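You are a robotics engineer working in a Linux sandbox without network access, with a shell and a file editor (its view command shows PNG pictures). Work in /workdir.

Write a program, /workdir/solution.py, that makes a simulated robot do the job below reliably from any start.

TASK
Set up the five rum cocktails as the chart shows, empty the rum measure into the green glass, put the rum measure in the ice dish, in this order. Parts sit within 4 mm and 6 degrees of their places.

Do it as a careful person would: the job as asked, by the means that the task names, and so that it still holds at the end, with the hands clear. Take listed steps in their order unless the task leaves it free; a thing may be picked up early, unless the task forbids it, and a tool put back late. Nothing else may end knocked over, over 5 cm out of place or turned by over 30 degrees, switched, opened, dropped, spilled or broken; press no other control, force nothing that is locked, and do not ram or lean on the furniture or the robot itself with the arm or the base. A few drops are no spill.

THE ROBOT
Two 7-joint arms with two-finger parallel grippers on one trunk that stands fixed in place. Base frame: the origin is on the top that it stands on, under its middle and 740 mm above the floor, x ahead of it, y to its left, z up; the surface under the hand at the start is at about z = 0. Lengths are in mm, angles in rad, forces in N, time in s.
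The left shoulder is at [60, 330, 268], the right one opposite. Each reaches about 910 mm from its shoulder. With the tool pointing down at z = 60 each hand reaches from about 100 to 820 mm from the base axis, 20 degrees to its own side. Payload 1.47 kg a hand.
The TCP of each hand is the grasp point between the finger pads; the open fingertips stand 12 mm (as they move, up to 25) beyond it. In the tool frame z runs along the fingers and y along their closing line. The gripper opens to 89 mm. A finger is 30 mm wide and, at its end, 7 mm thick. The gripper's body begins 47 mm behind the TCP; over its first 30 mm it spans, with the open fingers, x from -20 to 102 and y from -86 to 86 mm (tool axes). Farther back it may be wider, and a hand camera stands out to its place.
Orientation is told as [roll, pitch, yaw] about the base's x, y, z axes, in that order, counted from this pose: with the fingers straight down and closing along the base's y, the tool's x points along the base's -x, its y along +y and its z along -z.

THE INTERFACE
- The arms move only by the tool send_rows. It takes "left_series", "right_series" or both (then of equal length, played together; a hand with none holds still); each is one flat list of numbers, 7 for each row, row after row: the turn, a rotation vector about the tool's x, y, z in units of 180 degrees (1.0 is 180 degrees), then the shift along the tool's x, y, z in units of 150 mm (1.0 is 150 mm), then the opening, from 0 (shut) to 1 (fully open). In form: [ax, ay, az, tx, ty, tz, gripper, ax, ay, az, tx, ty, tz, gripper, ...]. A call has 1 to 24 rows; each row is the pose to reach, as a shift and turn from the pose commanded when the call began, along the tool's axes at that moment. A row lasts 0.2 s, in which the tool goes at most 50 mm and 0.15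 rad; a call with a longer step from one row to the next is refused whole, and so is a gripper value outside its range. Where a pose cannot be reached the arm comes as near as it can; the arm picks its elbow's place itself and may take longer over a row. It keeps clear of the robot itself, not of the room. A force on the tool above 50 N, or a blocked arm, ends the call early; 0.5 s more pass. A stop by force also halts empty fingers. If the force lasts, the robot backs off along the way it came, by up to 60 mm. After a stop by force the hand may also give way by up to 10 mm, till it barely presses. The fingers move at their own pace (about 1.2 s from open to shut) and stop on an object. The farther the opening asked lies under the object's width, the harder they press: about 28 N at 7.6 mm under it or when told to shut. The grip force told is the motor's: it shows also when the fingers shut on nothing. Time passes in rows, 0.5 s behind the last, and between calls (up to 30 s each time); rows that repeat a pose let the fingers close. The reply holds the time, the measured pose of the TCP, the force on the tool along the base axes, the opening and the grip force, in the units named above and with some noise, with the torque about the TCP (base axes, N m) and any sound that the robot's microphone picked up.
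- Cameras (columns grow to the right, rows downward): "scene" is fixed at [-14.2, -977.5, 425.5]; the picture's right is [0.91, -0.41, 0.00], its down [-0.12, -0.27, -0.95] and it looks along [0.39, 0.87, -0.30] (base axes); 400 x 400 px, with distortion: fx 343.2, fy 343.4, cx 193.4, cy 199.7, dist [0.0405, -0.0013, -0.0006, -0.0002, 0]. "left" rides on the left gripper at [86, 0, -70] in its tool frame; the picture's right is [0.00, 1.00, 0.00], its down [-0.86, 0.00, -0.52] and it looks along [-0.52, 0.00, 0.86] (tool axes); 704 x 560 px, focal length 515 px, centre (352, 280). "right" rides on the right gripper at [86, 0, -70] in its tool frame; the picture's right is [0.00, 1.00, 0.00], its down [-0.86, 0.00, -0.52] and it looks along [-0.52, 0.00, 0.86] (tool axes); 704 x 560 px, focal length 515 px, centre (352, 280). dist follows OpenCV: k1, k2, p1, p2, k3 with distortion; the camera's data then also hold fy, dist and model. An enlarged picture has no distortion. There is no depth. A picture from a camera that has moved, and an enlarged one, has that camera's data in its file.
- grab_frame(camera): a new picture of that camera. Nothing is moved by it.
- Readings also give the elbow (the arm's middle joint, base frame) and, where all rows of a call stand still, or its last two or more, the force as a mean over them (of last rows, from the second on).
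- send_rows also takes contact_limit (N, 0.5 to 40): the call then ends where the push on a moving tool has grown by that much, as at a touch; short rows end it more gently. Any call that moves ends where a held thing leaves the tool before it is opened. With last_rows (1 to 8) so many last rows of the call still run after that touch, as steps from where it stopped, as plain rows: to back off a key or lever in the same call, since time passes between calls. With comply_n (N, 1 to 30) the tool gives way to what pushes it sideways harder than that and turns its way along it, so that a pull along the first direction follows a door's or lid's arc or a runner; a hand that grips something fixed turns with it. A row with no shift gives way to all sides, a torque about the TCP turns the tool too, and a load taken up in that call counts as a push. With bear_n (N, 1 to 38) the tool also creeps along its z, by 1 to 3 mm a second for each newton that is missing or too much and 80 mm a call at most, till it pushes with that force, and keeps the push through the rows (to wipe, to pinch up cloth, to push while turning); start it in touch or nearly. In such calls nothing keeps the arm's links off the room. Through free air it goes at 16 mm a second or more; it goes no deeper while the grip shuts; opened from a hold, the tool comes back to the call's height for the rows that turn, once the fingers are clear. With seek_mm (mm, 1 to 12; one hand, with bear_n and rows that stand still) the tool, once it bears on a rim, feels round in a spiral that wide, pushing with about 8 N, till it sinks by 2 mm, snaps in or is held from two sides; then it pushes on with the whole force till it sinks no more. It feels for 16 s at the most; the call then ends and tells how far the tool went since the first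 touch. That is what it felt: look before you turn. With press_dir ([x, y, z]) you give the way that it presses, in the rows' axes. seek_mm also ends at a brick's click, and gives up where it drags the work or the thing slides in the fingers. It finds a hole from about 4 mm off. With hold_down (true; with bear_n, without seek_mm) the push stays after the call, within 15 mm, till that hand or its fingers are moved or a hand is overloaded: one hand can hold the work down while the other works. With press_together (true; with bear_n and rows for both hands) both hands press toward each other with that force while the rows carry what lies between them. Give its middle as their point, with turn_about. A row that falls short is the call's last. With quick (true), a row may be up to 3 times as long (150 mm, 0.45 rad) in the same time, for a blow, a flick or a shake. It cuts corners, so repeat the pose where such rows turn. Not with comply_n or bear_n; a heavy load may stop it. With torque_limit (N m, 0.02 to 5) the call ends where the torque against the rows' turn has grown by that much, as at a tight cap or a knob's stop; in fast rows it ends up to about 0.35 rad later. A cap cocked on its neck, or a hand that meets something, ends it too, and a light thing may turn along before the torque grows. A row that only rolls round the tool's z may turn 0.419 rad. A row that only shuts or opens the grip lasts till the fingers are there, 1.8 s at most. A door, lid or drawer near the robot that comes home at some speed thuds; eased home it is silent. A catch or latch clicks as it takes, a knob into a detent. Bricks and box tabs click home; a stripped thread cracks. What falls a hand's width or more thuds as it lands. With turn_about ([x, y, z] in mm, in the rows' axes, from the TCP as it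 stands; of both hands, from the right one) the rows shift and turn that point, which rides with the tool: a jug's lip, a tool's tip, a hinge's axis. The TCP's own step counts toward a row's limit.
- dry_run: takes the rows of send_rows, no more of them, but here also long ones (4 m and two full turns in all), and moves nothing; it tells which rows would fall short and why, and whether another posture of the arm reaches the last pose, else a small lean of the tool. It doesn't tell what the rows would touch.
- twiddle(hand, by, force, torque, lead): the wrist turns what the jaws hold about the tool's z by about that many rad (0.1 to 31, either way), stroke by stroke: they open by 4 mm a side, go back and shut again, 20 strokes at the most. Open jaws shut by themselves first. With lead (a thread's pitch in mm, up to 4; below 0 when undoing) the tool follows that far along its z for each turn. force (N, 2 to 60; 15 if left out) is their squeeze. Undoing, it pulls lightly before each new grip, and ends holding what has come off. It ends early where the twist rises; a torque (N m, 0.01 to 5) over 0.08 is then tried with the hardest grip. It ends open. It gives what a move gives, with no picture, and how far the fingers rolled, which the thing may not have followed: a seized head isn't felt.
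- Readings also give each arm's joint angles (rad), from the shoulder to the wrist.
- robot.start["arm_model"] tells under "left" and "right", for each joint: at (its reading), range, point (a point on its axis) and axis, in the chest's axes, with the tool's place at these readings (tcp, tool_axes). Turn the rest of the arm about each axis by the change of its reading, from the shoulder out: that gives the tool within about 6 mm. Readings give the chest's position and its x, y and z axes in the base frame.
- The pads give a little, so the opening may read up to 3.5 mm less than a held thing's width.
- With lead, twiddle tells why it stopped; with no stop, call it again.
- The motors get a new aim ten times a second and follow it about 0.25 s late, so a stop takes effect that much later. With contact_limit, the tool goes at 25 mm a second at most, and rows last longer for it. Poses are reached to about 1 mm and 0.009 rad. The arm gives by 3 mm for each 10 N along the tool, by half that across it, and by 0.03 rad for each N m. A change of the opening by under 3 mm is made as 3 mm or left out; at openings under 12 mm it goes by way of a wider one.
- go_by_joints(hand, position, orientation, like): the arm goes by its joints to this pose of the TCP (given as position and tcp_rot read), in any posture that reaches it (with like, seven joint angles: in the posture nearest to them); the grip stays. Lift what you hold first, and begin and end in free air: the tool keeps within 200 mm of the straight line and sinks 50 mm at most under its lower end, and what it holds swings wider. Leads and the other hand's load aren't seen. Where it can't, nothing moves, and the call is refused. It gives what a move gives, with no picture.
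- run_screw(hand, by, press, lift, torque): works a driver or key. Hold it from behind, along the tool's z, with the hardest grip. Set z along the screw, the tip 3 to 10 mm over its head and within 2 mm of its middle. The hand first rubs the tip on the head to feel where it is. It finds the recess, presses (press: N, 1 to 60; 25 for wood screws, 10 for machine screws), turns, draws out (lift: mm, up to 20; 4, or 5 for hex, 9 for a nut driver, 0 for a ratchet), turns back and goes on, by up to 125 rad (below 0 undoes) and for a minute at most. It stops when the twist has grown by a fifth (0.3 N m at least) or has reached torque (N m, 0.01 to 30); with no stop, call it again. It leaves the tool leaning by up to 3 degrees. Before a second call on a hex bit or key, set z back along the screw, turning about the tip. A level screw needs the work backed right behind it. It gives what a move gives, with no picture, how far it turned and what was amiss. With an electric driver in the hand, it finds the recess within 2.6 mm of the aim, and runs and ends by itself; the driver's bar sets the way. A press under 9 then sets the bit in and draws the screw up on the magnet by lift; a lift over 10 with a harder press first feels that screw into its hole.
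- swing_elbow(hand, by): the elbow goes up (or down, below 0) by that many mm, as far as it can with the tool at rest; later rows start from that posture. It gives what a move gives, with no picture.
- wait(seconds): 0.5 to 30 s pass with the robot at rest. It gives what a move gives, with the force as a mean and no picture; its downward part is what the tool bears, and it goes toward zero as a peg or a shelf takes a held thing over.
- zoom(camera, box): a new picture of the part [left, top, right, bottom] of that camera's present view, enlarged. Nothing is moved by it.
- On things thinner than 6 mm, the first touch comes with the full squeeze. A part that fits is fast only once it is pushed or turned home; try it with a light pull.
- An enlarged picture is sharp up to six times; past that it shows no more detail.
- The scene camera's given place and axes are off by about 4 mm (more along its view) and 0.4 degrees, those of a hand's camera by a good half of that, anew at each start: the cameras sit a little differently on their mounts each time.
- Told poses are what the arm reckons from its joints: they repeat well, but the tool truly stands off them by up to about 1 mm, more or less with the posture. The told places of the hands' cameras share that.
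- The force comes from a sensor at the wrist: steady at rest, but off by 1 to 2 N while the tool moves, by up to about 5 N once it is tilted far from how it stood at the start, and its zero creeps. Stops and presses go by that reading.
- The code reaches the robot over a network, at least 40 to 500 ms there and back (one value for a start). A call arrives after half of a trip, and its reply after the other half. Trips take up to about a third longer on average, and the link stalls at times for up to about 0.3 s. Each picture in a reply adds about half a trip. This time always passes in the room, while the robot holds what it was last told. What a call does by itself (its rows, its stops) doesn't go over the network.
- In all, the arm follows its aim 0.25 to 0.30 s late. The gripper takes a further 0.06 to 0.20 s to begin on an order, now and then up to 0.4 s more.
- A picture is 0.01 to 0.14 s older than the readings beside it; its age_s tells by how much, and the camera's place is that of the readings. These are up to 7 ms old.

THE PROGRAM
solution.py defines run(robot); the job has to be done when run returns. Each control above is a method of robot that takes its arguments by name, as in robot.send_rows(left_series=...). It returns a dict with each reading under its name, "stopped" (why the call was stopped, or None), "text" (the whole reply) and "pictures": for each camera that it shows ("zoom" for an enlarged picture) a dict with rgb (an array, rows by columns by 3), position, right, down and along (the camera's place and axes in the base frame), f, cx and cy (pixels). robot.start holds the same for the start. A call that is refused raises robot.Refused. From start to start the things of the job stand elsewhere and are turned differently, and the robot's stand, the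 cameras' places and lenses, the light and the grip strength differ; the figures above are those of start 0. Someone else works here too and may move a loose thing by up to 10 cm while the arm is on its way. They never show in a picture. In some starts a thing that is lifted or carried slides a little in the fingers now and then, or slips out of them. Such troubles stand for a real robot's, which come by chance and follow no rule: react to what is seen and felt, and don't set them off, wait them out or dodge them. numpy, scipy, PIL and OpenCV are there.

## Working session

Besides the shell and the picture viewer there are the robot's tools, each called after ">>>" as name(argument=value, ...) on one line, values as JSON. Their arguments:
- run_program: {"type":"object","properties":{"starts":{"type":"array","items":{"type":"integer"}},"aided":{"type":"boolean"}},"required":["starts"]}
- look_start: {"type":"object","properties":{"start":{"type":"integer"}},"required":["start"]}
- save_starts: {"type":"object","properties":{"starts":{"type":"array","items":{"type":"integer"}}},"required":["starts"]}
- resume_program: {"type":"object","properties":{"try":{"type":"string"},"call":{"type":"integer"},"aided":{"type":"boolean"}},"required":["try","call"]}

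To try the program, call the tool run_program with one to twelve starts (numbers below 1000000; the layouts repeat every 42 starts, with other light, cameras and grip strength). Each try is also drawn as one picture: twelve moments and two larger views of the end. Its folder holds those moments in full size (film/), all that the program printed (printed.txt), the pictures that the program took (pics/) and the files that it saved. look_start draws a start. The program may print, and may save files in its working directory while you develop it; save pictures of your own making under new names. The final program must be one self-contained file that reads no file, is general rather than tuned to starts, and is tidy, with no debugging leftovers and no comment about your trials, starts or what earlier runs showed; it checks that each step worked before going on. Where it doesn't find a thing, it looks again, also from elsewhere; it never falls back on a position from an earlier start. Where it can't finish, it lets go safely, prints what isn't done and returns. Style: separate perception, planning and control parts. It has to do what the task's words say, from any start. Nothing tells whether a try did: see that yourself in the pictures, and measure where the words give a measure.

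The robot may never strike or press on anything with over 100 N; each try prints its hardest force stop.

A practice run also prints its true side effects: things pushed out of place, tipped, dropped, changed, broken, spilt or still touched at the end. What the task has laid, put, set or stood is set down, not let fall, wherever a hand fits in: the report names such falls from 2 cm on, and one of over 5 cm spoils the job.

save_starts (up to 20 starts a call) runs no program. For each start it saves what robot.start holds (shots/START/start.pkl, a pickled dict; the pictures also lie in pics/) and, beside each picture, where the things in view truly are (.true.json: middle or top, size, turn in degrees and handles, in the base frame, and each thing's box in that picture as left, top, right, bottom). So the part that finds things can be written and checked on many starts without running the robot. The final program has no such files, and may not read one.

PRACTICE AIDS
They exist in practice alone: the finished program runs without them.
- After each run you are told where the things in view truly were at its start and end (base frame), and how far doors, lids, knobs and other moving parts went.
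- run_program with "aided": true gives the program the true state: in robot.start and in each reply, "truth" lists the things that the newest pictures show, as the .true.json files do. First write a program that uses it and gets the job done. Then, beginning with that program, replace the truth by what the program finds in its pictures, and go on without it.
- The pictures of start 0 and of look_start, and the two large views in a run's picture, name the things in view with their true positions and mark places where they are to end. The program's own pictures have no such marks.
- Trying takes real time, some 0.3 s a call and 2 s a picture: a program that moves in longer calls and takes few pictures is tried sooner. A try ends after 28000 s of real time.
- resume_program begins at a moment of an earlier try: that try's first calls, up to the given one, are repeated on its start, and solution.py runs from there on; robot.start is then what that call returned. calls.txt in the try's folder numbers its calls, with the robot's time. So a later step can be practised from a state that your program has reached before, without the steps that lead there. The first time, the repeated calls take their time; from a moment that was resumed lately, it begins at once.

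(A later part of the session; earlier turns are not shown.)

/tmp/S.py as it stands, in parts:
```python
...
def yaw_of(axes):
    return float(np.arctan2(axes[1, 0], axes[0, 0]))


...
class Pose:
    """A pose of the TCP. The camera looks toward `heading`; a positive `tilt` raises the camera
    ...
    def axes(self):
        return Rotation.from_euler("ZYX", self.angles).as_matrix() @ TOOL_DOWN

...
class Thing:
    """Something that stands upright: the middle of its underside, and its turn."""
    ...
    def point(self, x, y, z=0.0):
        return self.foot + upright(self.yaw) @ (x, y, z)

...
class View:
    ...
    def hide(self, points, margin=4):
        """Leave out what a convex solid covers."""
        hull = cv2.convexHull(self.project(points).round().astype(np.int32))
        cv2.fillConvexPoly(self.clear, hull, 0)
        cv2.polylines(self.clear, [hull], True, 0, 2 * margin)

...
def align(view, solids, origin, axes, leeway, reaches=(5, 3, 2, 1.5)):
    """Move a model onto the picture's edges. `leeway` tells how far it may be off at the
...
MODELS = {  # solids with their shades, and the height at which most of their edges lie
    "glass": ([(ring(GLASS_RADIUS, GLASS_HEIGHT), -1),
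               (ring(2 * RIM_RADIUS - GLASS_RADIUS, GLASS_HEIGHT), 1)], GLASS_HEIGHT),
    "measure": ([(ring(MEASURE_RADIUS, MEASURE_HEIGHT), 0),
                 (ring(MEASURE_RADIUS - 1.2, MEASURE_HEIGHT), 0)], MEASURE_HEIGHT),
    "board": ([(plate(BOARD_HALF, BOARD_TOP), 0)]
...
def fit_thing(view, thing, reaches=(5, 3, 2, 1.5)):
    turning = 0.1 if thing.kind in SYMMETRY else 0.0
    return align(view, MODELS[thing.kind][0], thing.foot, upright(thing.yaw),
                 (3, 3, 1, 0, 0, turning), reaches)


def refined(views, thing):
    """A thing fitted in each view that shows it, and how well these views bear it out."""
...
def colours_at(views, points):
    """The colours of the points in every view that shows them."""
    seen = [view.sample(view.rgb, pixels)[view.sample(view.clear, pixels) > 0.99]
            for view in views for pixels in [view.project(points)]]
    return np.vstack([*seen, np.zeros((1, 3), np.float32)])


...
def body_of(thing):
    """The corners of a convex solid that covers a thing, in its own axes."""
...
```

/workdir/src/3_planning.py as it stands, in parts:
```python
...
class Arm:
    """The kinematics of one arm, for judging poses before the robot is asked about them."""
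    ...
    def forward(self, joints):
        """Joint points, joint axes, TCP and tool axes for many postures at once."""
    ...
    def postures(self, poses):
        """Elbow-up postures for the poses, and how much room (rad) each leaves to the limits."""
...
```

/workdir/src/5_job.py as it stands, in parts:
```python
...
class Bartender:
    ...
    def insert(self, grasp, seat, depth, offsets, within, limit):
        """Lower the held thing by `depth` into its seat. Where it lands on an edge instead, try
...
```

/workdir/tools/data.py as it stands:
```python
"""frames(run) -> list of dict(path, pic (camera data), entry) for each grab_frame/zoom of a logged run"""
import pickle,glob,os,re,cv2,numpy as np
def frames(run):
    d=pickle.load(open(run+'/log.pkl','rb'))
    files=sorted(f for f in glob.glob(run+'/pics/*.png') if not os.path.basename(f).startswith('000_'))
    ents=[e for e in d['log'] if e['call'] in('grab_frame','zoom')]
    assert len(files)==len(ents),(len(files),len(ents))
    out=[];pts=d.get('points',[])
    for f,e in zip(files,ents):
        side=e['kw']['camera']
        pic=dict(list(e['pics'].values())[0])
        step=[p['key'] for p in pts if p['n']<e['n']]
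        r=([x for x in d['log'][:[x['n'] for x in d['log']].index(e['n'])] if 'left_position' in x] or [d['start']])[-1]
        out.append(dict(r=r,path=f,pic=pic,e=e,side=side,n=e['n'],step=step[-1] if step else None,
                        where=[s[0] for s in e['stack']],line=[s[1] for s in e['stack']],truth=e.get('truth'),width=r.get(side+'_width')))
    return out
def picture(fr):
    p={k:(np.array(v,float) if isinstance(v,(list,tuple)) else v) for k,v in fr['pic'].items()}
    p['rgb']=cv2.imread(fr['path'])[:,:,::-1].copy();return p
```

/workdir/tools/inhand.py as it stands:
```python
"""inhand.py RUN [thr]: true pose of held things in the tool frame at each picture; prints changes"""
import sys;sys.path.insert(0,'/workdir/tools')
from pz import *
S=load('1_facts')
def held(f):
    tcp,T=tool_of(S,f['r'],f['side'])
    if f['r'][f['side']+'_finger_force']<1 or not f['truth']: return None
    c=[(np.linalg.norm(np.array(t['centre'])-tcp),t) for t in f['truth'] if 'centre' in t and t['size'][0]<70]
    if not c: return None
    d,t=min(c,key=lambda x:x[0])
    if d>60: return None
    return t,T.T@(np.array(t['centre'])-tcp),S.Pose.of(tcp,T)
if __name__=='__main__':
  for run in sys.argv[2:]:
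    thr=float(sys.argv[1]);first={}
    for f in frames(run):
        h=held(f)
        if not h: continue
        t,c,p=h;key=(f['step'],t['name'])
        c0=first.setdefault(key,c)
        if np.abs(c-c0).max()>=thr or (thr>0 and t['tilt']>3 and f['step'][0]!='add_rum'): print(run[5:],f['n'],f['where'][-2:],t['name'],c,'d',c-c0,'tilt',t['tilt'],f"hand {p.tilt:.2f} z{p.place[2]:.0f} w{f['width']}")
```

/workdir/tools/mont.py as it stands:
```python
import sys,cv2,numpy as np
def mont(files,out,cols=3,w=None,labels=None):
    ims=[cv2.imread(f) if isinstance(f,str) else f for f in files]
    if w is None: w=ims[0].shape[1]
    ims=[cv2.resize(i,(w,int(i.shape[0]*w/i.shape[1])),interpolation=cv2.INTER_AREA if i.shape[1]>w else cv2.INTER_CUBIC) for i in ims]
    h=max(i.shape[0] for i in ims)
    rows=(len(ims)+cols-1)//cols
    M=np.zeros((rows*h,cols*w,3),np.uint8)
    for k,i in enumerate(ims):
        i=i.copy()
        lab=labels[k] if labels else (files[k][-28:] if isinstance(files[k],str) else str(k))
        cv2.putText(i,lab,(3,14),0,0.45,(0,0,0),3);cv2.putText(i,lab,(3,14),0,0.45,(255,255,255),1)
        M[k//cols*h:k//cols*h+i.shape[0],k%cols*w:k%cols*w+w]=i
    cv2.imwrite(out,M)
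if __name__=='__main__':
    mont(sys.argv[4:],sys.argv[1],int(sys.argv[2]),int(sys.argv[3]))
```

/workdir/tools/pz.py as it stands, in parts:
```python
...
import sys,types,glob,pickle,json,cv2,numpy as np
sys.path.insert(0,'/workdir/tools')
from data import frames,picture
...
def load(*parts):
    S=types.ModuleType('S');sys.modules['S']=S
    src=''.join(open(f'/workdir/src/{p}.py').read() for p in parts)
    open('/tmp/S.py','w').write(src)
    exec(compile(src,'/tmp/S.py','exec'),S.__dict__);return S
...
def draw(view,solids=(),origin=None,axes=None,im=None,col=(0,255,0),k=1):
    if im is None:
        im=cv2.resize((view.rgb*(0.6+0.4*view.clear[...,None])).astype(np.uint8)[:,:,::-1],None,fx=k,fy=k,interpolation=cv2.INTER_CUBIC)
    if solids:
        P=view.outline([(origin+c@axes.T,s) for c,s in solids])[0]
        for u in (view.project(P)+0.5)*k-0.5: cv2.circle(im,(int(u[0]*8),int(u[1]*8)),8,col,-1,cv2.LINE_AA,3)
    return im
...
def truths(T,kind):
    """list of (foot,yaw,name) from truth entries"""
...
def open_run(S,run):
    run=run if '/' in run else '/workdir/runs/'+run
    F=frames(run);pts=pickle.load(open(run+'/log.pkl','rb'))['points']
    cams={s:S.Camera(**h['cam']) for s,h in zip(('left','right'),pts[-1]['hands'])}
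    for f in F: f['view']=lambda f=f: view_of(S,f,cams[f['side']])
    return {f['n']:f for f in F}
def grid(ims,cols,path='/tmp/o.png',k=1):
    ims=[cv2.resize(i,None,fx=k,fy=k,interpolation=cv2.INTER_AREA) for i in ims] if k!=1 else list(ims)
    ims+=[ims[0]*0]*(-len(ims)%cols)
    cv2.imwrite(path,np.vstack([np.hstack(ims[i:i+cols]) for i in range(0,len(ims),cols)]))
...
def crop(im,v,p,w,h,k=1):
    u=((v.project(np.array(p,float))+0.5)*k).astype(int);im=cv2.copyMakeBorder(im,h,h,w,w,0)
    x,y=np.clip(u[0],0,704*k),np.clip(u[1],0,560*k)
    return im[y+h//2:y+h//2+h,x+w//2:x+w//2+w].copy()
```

View /tmp/o.png

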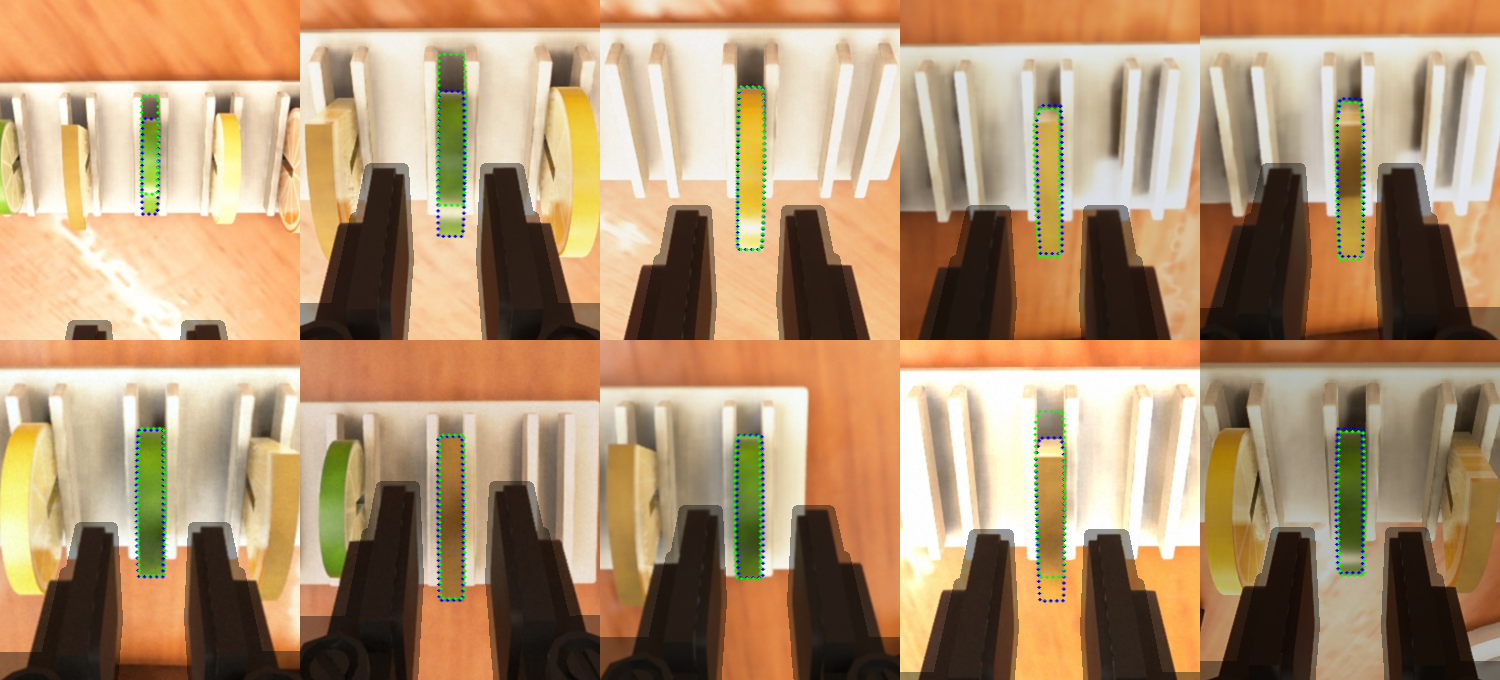

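```bash
cd /workdir && cat > /tmp/t12.py <<'EOF'
import sys;sys.path.insert(0,'/workdir/tools')
from pz import *
S=load('1_facts','2a_core','2b_find');S.print=lambda *a:0
K=list(S.FRUIT_SIZES);ims=[]
runs=sorted(glob.glob('/workdir/runs/02[56]_*'))
for run in runs:
    F=open_run(S,run);G=[f for f in F.values() if 'look_at' in f['where']][:8];V=[f['view']() for f in G]
    T=[t for f in G for t in f['truth']];foot,yaw,_=truths(T,'rack')[0];rack=S.Thing('rack',foot*[1,1,0],yaw)
    rack,_=S.refined(V,rack)
    names=[]
    for k in S.PLACES:
        p=rack.point(0,34*k);names.append(min((t for t in T if ' w' in t['name']),key=lambda t:np.hypot(*(np.array(t['centre'])-p)[:2]))['name'].split()[0])
    sc=np.zeros((5,4));W=0
    for v in V:
        fit=S.fit_thing(v,rack)
        if fit.visible<0.5 or fit.support<0.4: continue
        d=v.eye-fit.origin;side=abs(d@fit.axes[:,1])/np.linalg.norm(d)
        for i,k in enumerate(S.PLACES):
            for j,kind in enumerate(K):
                f=S.align(v,S.MODELS[kind][0],fit.origin+fit.axes@[0,34*k,5],fit.axes,(0.5,0.5,0.3,0,0,0),(2,1.5))
                sc[i,j]+=f.support*f.visible
        W+=1
        if run[-2:] in('t3','33','t4'): ims.append(cv2.resize(crop(draw(v),v,rack.point(0,0,25),130,200),None,fx=2,fy=2,interpolation=cv2.INTER_CUBIC))
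    sc/=max(W,1)
    m=[sc[i,K.index(n)]-np.delete(sc[i],K.index(n)).max() for i,n in enumerate(names)]
    slots=[S.Thing(None,rack.point(0,p*34,5),rack.yaw) for p in S.PLACES]
    rind=[(x,y,44-x**2/45) for x in np.linspace(-13,13,9) for y in(-1,0,1)]
    col={n:np.median(S.colours_at(V,np.array([s.point(*a) for a in rind])),0).astype(int) for s,n in zip(slots,names)}
    print(run[-7:],W,' '.join(f'{n[:3]} {sc[i,K.index(n)]:.2f} {x:+.2f}' for i,(n,x) in enumerate(zip(names,m))),'|',*[col[k] for k in K[1:]])
grid(ims[:12],6)
EOF
python3 /tmp/t12.py
```

```text
_start6 3 lim 0.63 +0.20 pin 0.57 +0.11 lim 0.62 +0.14 lem 0.54 +0.08 ora 0.50 +0.08 | [239 238 151] [238 201 132] [220 176  85]
_start9 3 lim 0.55 +0.19 pin 0.62 +0.07 lim 0.55 +0.06 lem 0.65 +0.15 ora 0.64 +0.20 | [224 210 107] [224 163  91] [206 154  67]
_start1 3 lim 0.63 +0.14 pin 0.52 +0.05 lim 0.64 +0.13 lem 0.52 +0.15 ora 0.52 +0.18 | [213 206 109] [212 169 106] [188 153  74]
start10 2 lim 0.63 +0.08 pin 0.58 +0.14 lim 0.55 +0.22 lem 0.54 +0.20 ora 0.43 +0.19 | [236 230 145] [228 177 112] [204 160  80]
start11 3 lim 0.58 +0.11 pin 0.54 -0.00 lim 0.64 +0.11 lem 0.59 +0.10 ora 0.50 +0.32 | [227 211 119] [219 174 110] [195 155  79]
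start12 3 lim 0.52 +0.12 pin 0.55 +0.10 lim 0.60 +0.23 lem 0.59 +0.08 ora 0.53 +0.19 | [252 243 165] [249 212 152] [229 174  79]
start13 3 lim 0.55 +0.13 pin 0.48 +0.08 lim 0.39 +0.10 lem 0.40 +0.15 ora 0.34 +0.17 | [254 254 137] [251 235 144] [254 202  92]
start29 3 lim 0.64 +0.07 pin 0.69 +0.05 lim 0.62 +0.09 lem 0.68 +0.23 ora 0.69 +0.37 | [241 241 122] [241 190 113] [215 171  84]
_start3 3 lim 0.58 +0.24 pin 0.59 +0.09 lim 0.61 +0.14 lem 0.66 +0.10 ora 0.61 +0.16 | [230 218  78] [228 156  75] [227 202  93]
start33 3 lim 0.52 +0.19 pin 0.69 +0.19 lim 0.64 +0.22 lem 0.62 +0.15 ora 0.55 +0.13 | [253 249 172] [249 219 159] [235 183  84]
_start4 3 lim 0.62 +0.25 pin 0.58 +0.04 lim 0.63 +0.07 lem 0.54 +0.05 ora 0.57 +0.16 | [242 247 172] [242 219 163] [222 186  96]
_start7 3 lim 0.66 +0.27 pin 0.56 +0.15 lim 0.61 +0.23 lem 0.60 +0.24 ora 0.61 +0.14 | [187 181 116] [186 151 100] [152 114  53]
```

```bash
cd /workdir && L(){ awk -v a=$2 -v b=$3 '{n=substr($1,2)+0} n>=a&&n<=b' runs/026_start$1/log.txt | cut -c1-${4:-130}; echo; }; L 1 236 275 | grep -v found; L 7 293 342; L 7 376 396; L 12 140 215 | grep -v "found\|False"; L 13 100 205 | head -44; L 29 440 470
```

```text
[239] plan right 0.0 2.43
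[243]   loc ice [1.06 1.04 0.08] -0.5 s0.38 m0.13 v1.00
[243] Trouble: the ice is not where it was.
[244] DRY (row 1: the arm is stretched; short by 12.0 mm and 0.0 rad; no clear p
[245] DRY (row 1: the arm is stretched; short by 25.0 mm and 0.017 rad; no clear
[252] cand dish [354.23 353.65] 0.79 True
[252] cand dish [354.19 359.11] 0.55 False
[252] cand dish [353.96 346.22] 0.47 False
[252] cand dish [347.16 352.41] 0.4 False
[252]   ice peaks [0.59, 0.57, 0.21, 0.08]
[256] plan right 0.0 2.43
[260]   loc ice [ 0.31 -0.16  0.11] 5.3 s0.42 m0.29 v1.00
[262]   loc ice [ 0.56 -0.21 -0.87] -0.8 s0.60 m0.59 v1.00
[273]   loc green glass [0.06 0.06 0.61] 0.0 s0.84 m0.84 v0.70
[275]   loc green glass [-0.14  0.27  0.52] 0.0 s0.84 m0.84 v0.62

[294]   loc lime [ 3.08 -7.95  0.01] 0.0 s0.58 m0.58 v1.00
[296]   loc lime [ 1.86 -3.54 -0.09] 0.0 s0.59 m0.59 v1.00
[297]   kinds lime {'lime': 0.59, 'lemon': 0.59, 'orange': 0.47, 'pineapple': 0.6}
[308]   loc green glass [-0.63 -0.46  0.63] 0.0 s0.76 m0.76 v1.00
[310]   loc green glass [0.36 0.49 0.5 ] 0.0 s0.78 m0.78 v0.94
[314]   insert [ 0. -0.  0.] True [ 0.64 -0.27 18.81] [ 0.2 -0.3  0.7]
[318]   insert [-0.5   0.86 -0.  ] True [-0.56  1.03 19.71] [ 0.2 -0.2  0.4]
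[321]   insert [ 0.5  -0.86  0.  ] True [ 0.74 -0.87 16.71] [0.1 0.2 0.3]
[324]   insert [-1.01  1.73 -0.  ] True [-1.56  1.43 18.41] [ 0.1 -0.1  0.4]
[329]   insert [ 1.01 -1.73  0.  ] True [ 0.99 -1.58  7.2 ] [0.4 0.2 0.5]
[332]   insert [-1.51  2.59 -0.  ] True [-1.06  2.93 14.31] [ 0.  -0.1  0.3]
[335]   insert [ 1.51 -2.59  0.  ] False [ 1.74 -2.57 -1.49] [0.2 0.  0.6]
[339]   loc lime [-10.52   5.42  -0.  ] 0.0 s0.38 m0.38 v1.00
[339] NOT ON RIM
[339] == garnish blue
[342] plan right -0.45 1.79

[378] plan left 0.25 2.17
[380] DRY (row 12: the arm is stretched; short by 5.0 mm and 0.0 rad; another po
[383]   loc orange [-0.29  2.87  0.17] 0.0 s0.62 m0.62 v1.00
[385]   loc orange [ 0.11 -0.2   0.03] 0.0 s0.81 m0.81 v1.00
[386]   kinds orange {'lime': 0.51, 'lemon': 0.68, 'orange': 0.81, 'pineapple': 0.55}
[393] Trouble: the left arm fell short.
[395] DRY (row 7: the arm is stretched; short by 3.0 mm and 0.0 rad; another pos
[396] DRY (row 1: the arm is stretched; short by 8.0 mm and 0.017 rad; another p
[396] Trouble: the left hand finds no way there.

[140]   loc yellow glass [ 1.16 -0.35  0.58] 0.0 s0.81 m0.81 v1.00
[142]   loc yellow glass [0.   0.45 0.46] 0.0 s0.80 m0.80 v1.00
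[153]   loc board [-2.19 -0.2   0.83] -0.1 s0.70 m0.70 v0.23
[155]   loc board [ 2.89 -0.9   0.03] 0.1 s0.30 m0.30 v0.13
[155] Trouble: the board is not where it was.
[166] cand board [ 275.32 -171.35] 0.64 True
[172] cand board [ 275.26 -171.6 ] 0.65 True
[204] cand board [ 275.03 -171.23] 0.6 True

[111]   loc board [-0.63  0.01  0.35] -0.0 s0.77 m0.77 v0.22
[113]   loc board [ 0.08  0.07 -0.05] 0.1 s0.75 m0.75 v0.14
[117]   insert [0. 0. 0.] True [ 0.41 -0.21  5.3 ] [0.1 0.  0.3]
[121]   insert [-0.41  1.55  0.  ] True [0.08 1.56 5.4 ] [0.1 0.  0.1]
[125]   insert [-1.55  0.41  0.  ] True [-1.53  0.92  5.5 ] [ 0.1  0.2 -1.6]
[128]   insert [-1.13 -1.13  0.  ] True [-1.01 -1.44  5.2 ] [0.1 0.1 0. ]
[131]   insert [ 0.41 -1.55  0.  ] True [ 0.59 -2.14  5.3 ] [-0.3  0.7  0.2]
[134]   insert [ 1.55 -0.41  0.  ] True [ 1.29 -1.24  5.4 ] [-0.1  0.1  0.3]
[138]   insert [1.13 1.13 0.  ] True [1.09 0.86 5.2 ] [0.1 0.  0.1]
[141]   insert [-0.83  3.09  0.  ] True [-0.31  1.86  5.3 ] [-0.2 -0.2 -1.5]
[146]   insert [-2.49  2.01  0.  ] True [-1.96  1.28  5.  ] [ 0.6 -0.9 -0.5]
[149]   insert [-3.2   0.17  0.  ] True [-2.21 -0.25  5.3 ] [ 0.6 -0.3  0.2]
[152]   insert [-2.68 -1.74  0.  ] True [-1.35 -1.92  5.1 ] [0.4 0.1 0.2]
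[155]   insert [-1.15 -2.99  0.  ] True [-0.75 -3.62  5.5 ] [-0.2 -0.2 -1.4]
[158]   insert [ 0.83 -3.09  0.  ] True [ 1.25 -3.22  5.5 ] [ 0.2 -0.1 -1.5]
[162]   insert [ 2.49 -2.01  0.  ] True [ 2.25 -2.52  5.5 ] [-0.1  0.   0.1]
[165]   insert [ 3.2  -0.17  0.  ] True [ 2.13 -1.35  5.3 ] [-1.1  0.2  0.5]
[168]   insert [2.68 1.74 0.  ] True [ 2.53  1.64 13.2 ] [-0.2 -0.1 -1.1]
[171]   insert [1.15 2.99 0.  ] True [ 1.1   4.06 13.2 ] [ 0.   0.3 -0.5]
[172] Trouble: the orange glass does not go into its place.
[182] plan left 0.0 2.59
[186]   loc orange glass [-2.14  3.11  0.53] 0.0 s0.83 m0.83 v1.00
[188]   loc orange glass [ 0.1  -0.03  0.46] 0.0 s0.76 m0.76 v1.00
[199]   loc board [-0.02  0.02  0.26] -0.1 s0.77 m0.77 v0.22
[201]   loc board [ 0.21 -0.19 -0.06] -0.0 s0.75 m0.75 v0.13
[204]   insert [0. 0. 0.] True [-0.05 -0.03 -0.1 ] [ 0.1  0.2 -1.5]

[443] plan left 0.95 2.0
[448]   loc measure [-0.37 -0.21  0.61] 0.0 s0.86 m0.86 v1.00
[450]   loc measure [0.5  0.11 0.76] 0.0 s0.59 m0.59 v0.96
[463]   loc green glass [0.03 0.05 0.3 ] 0.0 s0.80 m0.80 v0.74
[467] Trouble: the left arm fell short.
[469] DRY (row 11: joint 2, 7 at its end (1 is at the shoulder); short by 17.0 m
[470] DRY (row 14: joint 6, 7 at its end (1 is at the shoulder); short by 0.0 mm
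[470] Trouble: the left hand finds no way there.
```

```bash
cd /workdir && python3 tools/inhand.py 2.1 runs/026_start* | cut -c1-140 | sed "s/\['look', 'look'\]//; s/'look'//" | awk '{k=$1 $3 $4; print}' | head -70
```

```text
026_start1 336 ['take', ] ice block [ 1.43 -0.18 35.39] d [0.01 0.27 2.69] tilt 1 hand -0.00 z189 w30.7
026_start1 339  ice block [ 1.05  0.02 35.2 ] d [-0.37  0.48  2.5 ] tilt 1 hand -0.00 z189 w30.7
026_start1 341  ice block [ 1.39 -0.69 34.9 ] d [-0.03 -0.24  2.2 ] tilt 1 hand 0.00 z153 w30.7
026_start13 113  orange glass [ 0.19  0.33 26.  ] d [0.12 0.47 5.1 ] tilt 0 hand -0.00 z95 w56.3
026_start13 350 ['take', ] ice block [ 0.5  -0.14 36.8 ] d [0.03 0.11 3.4 ] tilt 1 hand -0.00 z191 w30.7
026_start13 353  ice block [ 0.45  0.11 36.5 ] d [-0.01  0.37  3.1 ] tilt 1 hand -0.00 z188 w30.7
026_start13 355  ice block [ 0.36  0.6  37.1 ] d [-0.11  0.86  3.69] tilt 1 hand -0.00 z153 w30.7
026_start33 219 ['take', ] ice block [-0.24 -0.42 35.1 ] d [-0.11 -0.29  2.7 ] tilt 0 hand 0.00 z193 w30.8
026_start33 222  ice block [ 0.06  0.4  34.7 ] d [0.2  0.52 2.3 ] tilt 0 hand 0.00 z192 w30.8
026_start33 224  ice block [-0.11 -0.3  34.5 ] d [ 0.03 -0.18  2.1 ] tilt 0 hand 0.01 z154 w30.8
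026_start33 350 ['garnish', ] lime wheel [-19.37  -0.53  26.8 ] d [-6.83 -0.58 -3.97] tilt 10 hand 0.00 z122 w6.9
026_start4 324 ['garnish', ] lemon wheel [-1.61 -0.35 29.79] d [ 0.84 -0.16  1.07] tilt 5 hand 0.01 z123 w7.2
026_start7 336 ['garnish', ] lime wheel [-19.54   0.8   33.46] d [-6.86  1.01 -2.31] tilt 5 hand -0.25 z122 w6.8
```

```bash
cd /workdir && cat tools/lg.py; python3 tools/lg.py runs/026_start7 378 394 j | cut -c1-200; python3 tools/lg.py runs/026_start29 458 468 j | cut -c1-200
```

```text
import sys,pickle
d=pickle.load(open(sys.argv[1]+'/log.pkl','rb'));a,b=int(sys.argv[2]),int(sys.argv[3]);mode=sys.argv[4] if len(sys.argv)>4 else 'j'
for e in d['log'][a-1:b]:
    if e["call"] in("refused","dry_run",'grab_frame','zoom'):
        if mode!='j':print(e['n'],e['call'],e['stack'][-2:])
        continue
    s='left' if 'left_series' in e['kw'] or e['kw'].get('hand')=='left' else 'right'
    if e['call']=='wait': s=last
    last=s
    if mode=='j': print(e['n'],e['time'],s[0],e[s+'_position'],e[s+'_tcp_rot'],e[s+'_joint angles'],e['stack'][-3][0],(e['stopped'] or '')[:30])
    else: print(e['n'],e['time'],s[0],e[s+'_position'],e[s+'_tcp_rot'],'F',e[s+'_contact_force'],'w',e[s+'_width'],e[s+'_finger_force'],e['stack'][-2][0],(e['stopped'] or '')[:30])
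379 522.3 l [350.4, 129.8, 319.5] [0.002, 0.004, 2.54] [0.581, -0.433, 0.016, 2.197, 0.009, 1.374, -0.007] take 
382 526.8 l [281.1, -402.5, 188.5] [-0.002, 0.241, 2.005] [1.243, 1.189, 0.246, 0.377, -0.279, 1.349, 0.202] travel 
384 528.7 l [279.9, -398.5, 98.4] [-0.003, 0.241, 2.007] [1.208, 1.065, 0.173, 0.864, -0.223, 0.99, 0.241] take 
386 530.2 l [279.9, -398.6, 98.8] [-0.002, 0.241, 2.007] [1.208, 1.065, 0.173, 0.864, -0.223, 0.99, 0.241] take 
387 533.0 l [280.2, -398.7, 68.9] [-0.002, 0.241, 2.007] [1.208, 1.1, 0.169, 0.887, -0.229, 0.934, 0.246] shift 
388 534.4 l [282.4, -405.5, 70.2] [-0.002, 0.241, 2.007] [1.216, 1.154, 0.168, 0.782, -0.225, 0.981, 0.236] take 
389 535.9 l [282.1, -406.6, 70.0] [-0.002, 0.241, 2.007] [1.22, 1.162, 0.168, 0.766, -0.225, 0.988, 0.236] take 
390 537.0 l [282.0, -406.6, 70.0] [-0.002, 0.241, 2.007] [1.22, 1.162, 0.168, 0.766, -0.225, 0.988, 0.236] take 
392 539.1 l [281.2, -406.7, 87.8] [-0.002, 0.241, 2.005] [1.222, 1.141, 0.169, 0.754, -0.222, 1.021, 0.234] shift 
393 540.6 l [281.0, -406.5, 173.9] [0.0, 0.244, 2.004] [1.26, 1.222, 0.166, 0.356, -0.201, 1.328, 0.187] rise 
394 541.9 l [281.1, -403.7, 185.8] [0.0, 0.244, 2.004] [1.26, 1.196, 0.154, 0.37, -0.187, 1.34, 0.183] rise 
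460 704.0 l [372.7, 512.5, 205.2] [0.014, 0.951, -1.417] [-0.805, -0.37, 0.742, 2.608, -0.843, 1.047, 2.142] travel 
461 709.1 l [372.2, 512.8, 204.4] [-0.005, 0.957, -3.087] [0.251, -0.763, -1.173, 2.628, -2.889, -0.222, 1.932] travel 
462 714.2 l [293.6, 448.3, 204.3] [0.232, 0.607, 1.993] [1.389, -0.384, -2.101, 2.091, -2.96, -1.265, 1.155] travel 
464 716.7 l [293.6, 448.4, 144.6] [0.23, 0.607, 1.993] [1.515, -0.49, -2.244, 2.135, -3.018, -1.119, 1.134] add_rum 
466 721.0 l [296.9, 445.1, 134.8] [0.415, 0.124, 2.07] [2.513, -0.33, -3.049, 2.073, -3.067, -1.162, 1.464] add_rum 
467 722.4 l [297.6, 441.7, 135.2] [0.424, 0.126, 2.079] [2.515, -0.332, -3.044, 2.073, -3.06, -1.168, 1.477] add_rum 
468 724.5 l [297.9, 441.8, 190.6] [0.423, 0.125, 2.079] [2.482, -0.237, -3.005, 2.025, -3.061, -1.309, 1.494] rise 
```

```bash
cd /workdir && cat > /tmp/t13.py <<'EOF'
import sys;sys.path.insert(0,'/workdir/tools')
from pz import *
S=load('1_facts','2a_core','2b_find','3_planning')
st=pickle.load(open('/workdir/runs/026_start29/log.pkl','rb'))['start']
arm=S.Arm(st['arm_model']['left'],np.array(st['chest position']))
print(arm.low,arm.high)
for tilt in(0.95,0.65,0.45,-0.65):
  for z in (60,190,320):
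    row=[]
    for r in(250,330,420,520,620,720):
        P=[S.Pose(np.array([60+r,330.,z]),np.pi+tw,tilt) for tw in(0,0.4,0.8)]
        j,s=arm.postures(P);row.append('/'.join(f'{a:.1f}' for a in j[:,5])+f'({j[1,4]:.1f},{j[1,2]:.1f})'+('x' if s.min()<0 else ' '))
    print(tilt,z,*row)
EOF
python3 /tmp/t13.py; for s in 1 3 10 11 33; do n=$(grep "== add_rum" runs/026_start$s/log.txt | sed 's/\[\([0-9]*\).*/\1/'); python3 tools/lg.py runs/026_start$s $n 999 j | grep "travel\|add_rum" | cut -d']' -f1,3 | tr -d ',' | cut -d' ' -f1,3- | cut -c1-90| paste - - ; echo; done
```

```text
[-3.05 -2.02 -3.05 -0.05 -3.05 -1.66 -3.05] [3.05 2.06 3.05 3.16 3.05 3.11 3.05]
0.95 60 -0.2/-0.5/0.9(-0.8,1.7)x -1.6/-1.0/0.0(-0.7,1.8)  -1.2/-1.2/0.8(-0.8,1.6)x -1.0/0.6/0.8(-2.3,0.0)  -0.7/0.5/0.7(-2.2,0.0)  -0.5/0.3/0.6(-1.9,-0.1) 
0.95 190 1.4/1.7/1.2(-1.1,-0.2)x -0.4/0.0/0.9(-0.7,0.5)x -0.6/-0.3/0.8(-0.5,1.1)  -0.6/0.4/0.8(-1.9,0.0)  -0.4/0.3/0.7(-1.8,-0.0)  -0.3/0.3/0.7(-1.5,-0.2) 
0.95 320 1.0/1.0/1.3(-0.4,0.2)x 0.4/0.5/1.0(-0.4,0.2)  0.0/0.3/0.9(-0.7,0.3)  -0.1/0.3/0.9(-1.2,0.1)  -0.1/0.4/0.9(-1.2,-0.0)  0.0/0.4/0.9(-1.0,-0.1) 
0.65 60 -0.9/-0.3/0.5(-0.5,0.9)x -0.7/-0.5/0.5(-0.5,1.4)x -0.6/-0.7/0.5(-1.1,1.6)  -0.4/0.2/0.5(-1.8,-0.0)  -0.2/0.1/0.5(-1.3,-0.3)  -0.0/0.2/0.6(-0.6,-0.3) 
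0.65 190 1.0/0.9/1.0(-0.3,0.1)x 0.3/0.4/0.7(-0.4,0.2)  0.0/0.2/0.7(-0.8,0.2)  0.0/0.3/0.7(-1.0,0.0)  0.1/0.3/0.7(-0.8,-0.1)  0.2/0.4/0.8(-0.5,-0.1) 
0.65 320 1.1/1.1/1.3(-0.2,0.1)  0.7/0.8/1.1(-0.3,0.1)  0.5/0.6/0.9(-0.4,0.1)  0.4/0.6/0.9(-0.5,0.1)  0.4/0.6/0.9(-0.5,-0.0)  0.6/0.7/1.0(-0.4,-0.1) 
0.45 60 -0.1/0.1/0.3(-0.4,0.3)x -0.2/-0.1/0.4(-0.5,0.9)  -0.2/0.1/0.4(-1.4,-0.0)  -0.0/0.1/0.4(-0.9,-0.2)  0.1/0.2/0.5(-0.4,-0.2)  0.3/0.4/0.7(-0.3,-0.1) 
0.45 190 0.9/0.9/1.0(-0.2,0.1)x 0.5/0.6/0.8(-0.3,0.1)  0.4/0.5/0.7(-0.4,0.1)  0.3/0.5/0.7(-0.4,0.0)  0.4/0.5/0.8(-0.3,-0.0)  0.6/0.7/0.9(-0.2,-0.1) 
0.45 320 1.2/1.2/1.3(-0.2,0.1)  0.9/1.0/1.1(-0.2,0.1)  0.8/0.9/1.0(-0.2,0.0)  0.7/0.8/1.0(-0.3,0.0)  0.8/0.9/1.1(-0.3,-0.0)  0.9/1.0/1.3(-0.2,-0.0) 
-0.65 60 1.2/1.2/1.1(0.2,0.0)  1.3/1.3/1.2(0.2,0.0)  1.5/1.4/1.3(0.2,0.0)  1.7/1.7/1.5(0.2,0.0)  2.0/1.8/1.9(0.0,0.2)x 2.0/2.0/1.8(0.1,0.1)x
-0.65 190 1.6/1.6/1.5(0.2,-0.0)  1.7/1.6/1.5(0.2,0.0)  1.8/1.7/1.6(0.2,0.0)  2.0/2.0/1.8(0.2,0.0)  2.3/2.2/2.1(0.1,0.2)x 2.2/2.2/2.1(0.1,0.2)x
-0.65 320 2.0/2.0/1.9(0.2,-0.0)  2.0/2.0/1.9(0.2,0.0)  2.1/2.1/1.9(0.2,0.0)  2.6/2.4/2.1(0.1,0.2)x 2.4/2.4/2.3(0.0,0.3)x 2.2/2.2/2.1(0.0,0.3)x
518 l [336.9 193.2 191.6] [0.408 -0.737 0.344 2.861 -0.365 0.806 1.401	519 l [377.7 498.1 193.0] [-0.499 0.003 0.504 2.318 -0.794 1.47 2.454
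532 l [241.1 174.1 206.0] [0.278 -0.586 0.775 2.56 -0.131 1.417 1.876	534 l [241.6 174.8 146.0] [0.234 -0.473 0.867 2.658 -0.152 1.236 1.986
536 l [247.1 177.2 138.7] [0.18 -0.244 0.473 2.527 0.112 1.339 1.339	537 l [263.7 186.9 149.7] [0.044 0.218 0.305 2.201 0.23 1.717 0.894
539 l [241.8 175.1 145.8] [0.244 -0.466 0.853 2.658 -0.159 1.236 1.993	543 l [370.0 262.4 191.8] [0.312 -0.946 -0.026 3.091 -0.642 0.478 0.593
544 l [355.6 351.4 191.9] [0.935 -1.379 -1.412 2.51 -0.396 1.288 -1.442	

568 r [496.7 412.3 191.2] [1.134 1.147 -0.063 0.737 -0.838 0.585 1.166	581 r [326.0 297.4 198.1] [1.18 0.41 -0.072 1.89 -0.939 0.105 1.196
582 r [150.4 186.2 205.8] [0.349 -0.127 1.105 2.421 0.897 0.195 -0.562	584 r [149.2 186.2 145.2] [0.471 0.154 1.012 2.498 0.593 -0.105 -0.391
586 r [153.9 191.1 138.2] [0.555 0.4 0.728 1.981 0.314 0.873 -0.012	587 r [168.1 203.5 149.1] [0.7 0.995 0.632 1.161 0.305 1.721 0.33
589 r [149.5 186.3 145.3] [0.473 0.154 1.014 2.496 0.609 -0.106 -0.4	593 r [330.2 440.6 191.1] [0.744 0.986 0.677 1.328 -0.206 0.103 -0.463

446 r [262.3 285.7 191.4] [0.878 0.435 0.501 1.768 -0.761 0.702 1.117	447 r [307.1 349.3 191.6] [0.618 1.435 1.435 0.634 -0.438 1.428 -1.442
460 r [250.3 75.5 195.4] [-0.347 1.271 1.63 1.918 -0.487 1.405 -1.365	461 r [196.4 -197.1 200.0] [-1.292 1.389 2.005 2.56 -0.471 1.754 -1.375
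463 r [196.7 -196.4 139.7] [-1.314 1.403 1.831 2.641 -0.634 1.662 -1.424	465 r [192.9 -192.7 131.8] [-1.0 0.956 2.035 2.67 -0.688 1.658 -0.958
466 r [179.2 -178.5 143.8] [-0.323 0.11 1.712 2.498 -0.421 1.656 -0.803	468 r [196.4 -196.4 139.8] [-1.304 1.431 1.827 2.635 -0.646 1.681 -1.4
472 r [328.9 492.3 193.5] [0.829 1.267 0.873 0.883 -0.67 0.33 -0.237	

457 l [514.0 252.7 190.2] [-0.991 -0.808 1.374 2.705 -0.222 0.056 1.281	470 l [410.1 325.8 197.6] [-0.604 -0.175 -0.047 2.672 -1.927 -0.796 1.031
471 l [291.5 406.7 205.9] [-0.625 0.197 -0.093 2.143 -2.763 -1.367 0.764	473 l [291.6 407.8 146.1] [-0.635 0.319 -0.101 2.187 -2.742 -1.222 0.681
475 l [295.1 403.1 138.5] [0.246 0.387 -0.559 2.091 -3.063 -1.211 1.457	476 l [305.0 386.9 149.8] [0.761 0.935 -0.934 1.874 -3.072 -1.491 1.709
478 l [292.2 407.9 146.2] [-0.017 0.428 -0.824 2.215 -2.555 -1.325 0.429	482 l [196.0 537.3 192.6] [-0.796 0.412 -1.028 2.429 -2.265 -1.524 0.143

773 r [506.6 114.9 191.8] [-1.26 -0.749 2.066 1.836 -0.447 0.635 1.648	788 r [193.7 9.1 194.6] [0.269 -0.377 1.147 2.354 -0.213 1.143 1.995
790 r [193.4 9.7 135.4] [0.054 -0.23 1.396 2.419 -0.349 1.012 2.176	792 r [197.8 6.6 127.6] [0.442 -0.258 0.665 2.569 0.447 0.817 1.302
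793 r [215.2 -3.1 138.6] [0.332 0.033 0.339 2.435 0.86 1.243 0.667	795 r [193.3 9.5 134.6] [0.14 -0.159 1.316 2.416 -0.422 1.035 2.234
799 r [371.4 93.7 192.5] [-0.675 0.604 1.623 2.33 -1.213 0.518 0.796	800 r [198.5 181.0 193.5] [0.127 1.499 1.658 1.487 -0.559 1.573 -1.468
```

```bash
cd /workdir && cat > /tmp/t14.py <<'EOF'
import sys;sys.path.insert(0,'/workdir/tools')
from pz import *
S=load('1_facts','2a_core','2b_find');S.print=lambda *a:0
ims=[]
F=open_run(S,'026_start12')
P=pickle.load(open('/workdir/runs/026_start12/log.pkl','rb'))['points']
b=S.Thing(**[t for t in [p for p in P if p['key'][1]==('yellow',)][0]['things'] if t['kind']=='board'][0]);print(b)
for n in(153,155):
    f=F[n];v=f['view']()
    for t in truths(f['truth'],'glass'): v.hide(S.body_of(S.Thing('glass',0))+t[0])
    fit=S.fit_thing(v,b,(12,8,5,3,2,1.5));print(fit.origin,np.degrees(S.yaw_of(fit.axes)),fit.support,fit.visible)
    ims.append(draw(v,S.MODELS['board'][0],fit.origin,fit.axes))
    if n==153: b=S.replace(b,foot=fit.origin*[1,1,0],yaw=S.yaw_of(fit.axes))
grid(ims,2)
for r in(250,):
    st=pickle.load(open('/workdir/runs/026_start29/log.pkl','rb'))['start']
S=load('1_facts','2a_core','2b_find','3_planning')
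arm=S.Arm(st['arm_model']['left'],np.array(st['chest position']))
J=np.zeros((10,7));J[:,3]=np.linspace(0.1,1,10);p=arm.forward(J)[0];print(np.linalg.norm(p[:,5]-p[:,1],axis=1))
EOF
python3 /tmp/t14.py; grep -h "loc board" runs/026_start*/log.txt | awk '{print $(NF-2),$NF}' | tr -d 'sv' | sort -n | head -20 | tr '\n' ';'
```

```text
Thing(kind='board', foot=array([275.61, -79.17,   0.  ]), yaw=-1.541525064985635, colour=None, served=False)
[273.06 -79.55   0.62] -88.17994807986247 0.5298105801998724 0.23414634146341465
[271.09 -80.73  -0.27] -86.76520996558116 0.28926145487356103 0.126193724420191
[641.61 645.62 648.03 648.84 648.03 645.61 641.59 635.98 628.79 620.04]
0.30 0.13;0.44 0.10;0.48 0.14;0.59 0.24;0.60 0.13;0.61 0.24;0.62 0.23;0.62 0.31;0.63 0.24;0.65 0.16;0.65 0.16;0.65 0.28;0.66 0.22;0.67 0.10;0.68 0.17;0.68 0.22;0.69 0.13;0.69 0.14;0.70 0.21;0.70 0.23;
```

View /tmp/o.png

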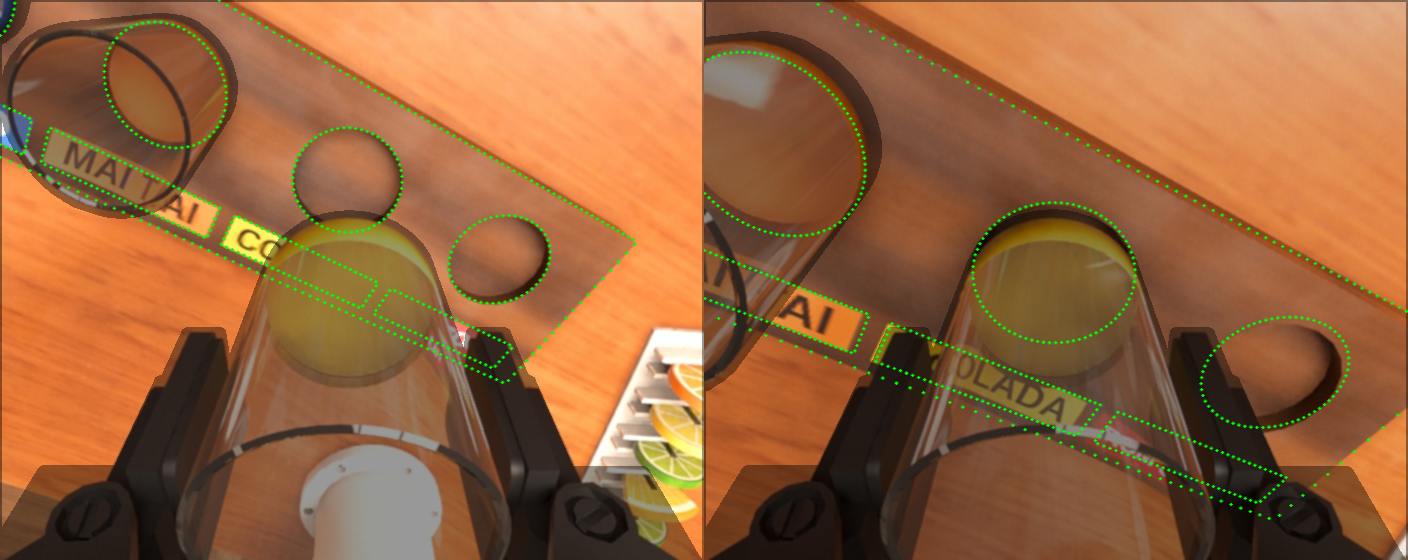

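```bash
cd /workdir && cat > /tmp/t15.py <<'EOF'
import sys;sys.path.insert(0,'/workdir/tools')
from pz import *
S=load('1_facts','2a_core','2b_find');S.print=lambda *a:0
ims=[]
for run,step,ks in(('026_start13',('place_glass',('orange',)),(2,3,5)),('026_start10',('place_glass',('blue',)),(2,5)),('025_start9',('add_rum',()),(2,3,6,8)),('026_start10',('add_rum',()),(8,)),('026_start10',('garnish',('yellow','pineapple')),(2,5)),('026_start11',('garnish',('orange','orange')),(2,5)),('026_start11',('garnish',('green','lime')),(5,))):
    F=open_run(S,run);G=[f for f in F.values() if f['step']==step]
    for k in ks: ims.append(draw(G[k]['view']())[120:560,150:554])
grid(ims,5,k=0.85)
EOF
python3 /tmp/t15.py
```

```text
(no output)
```

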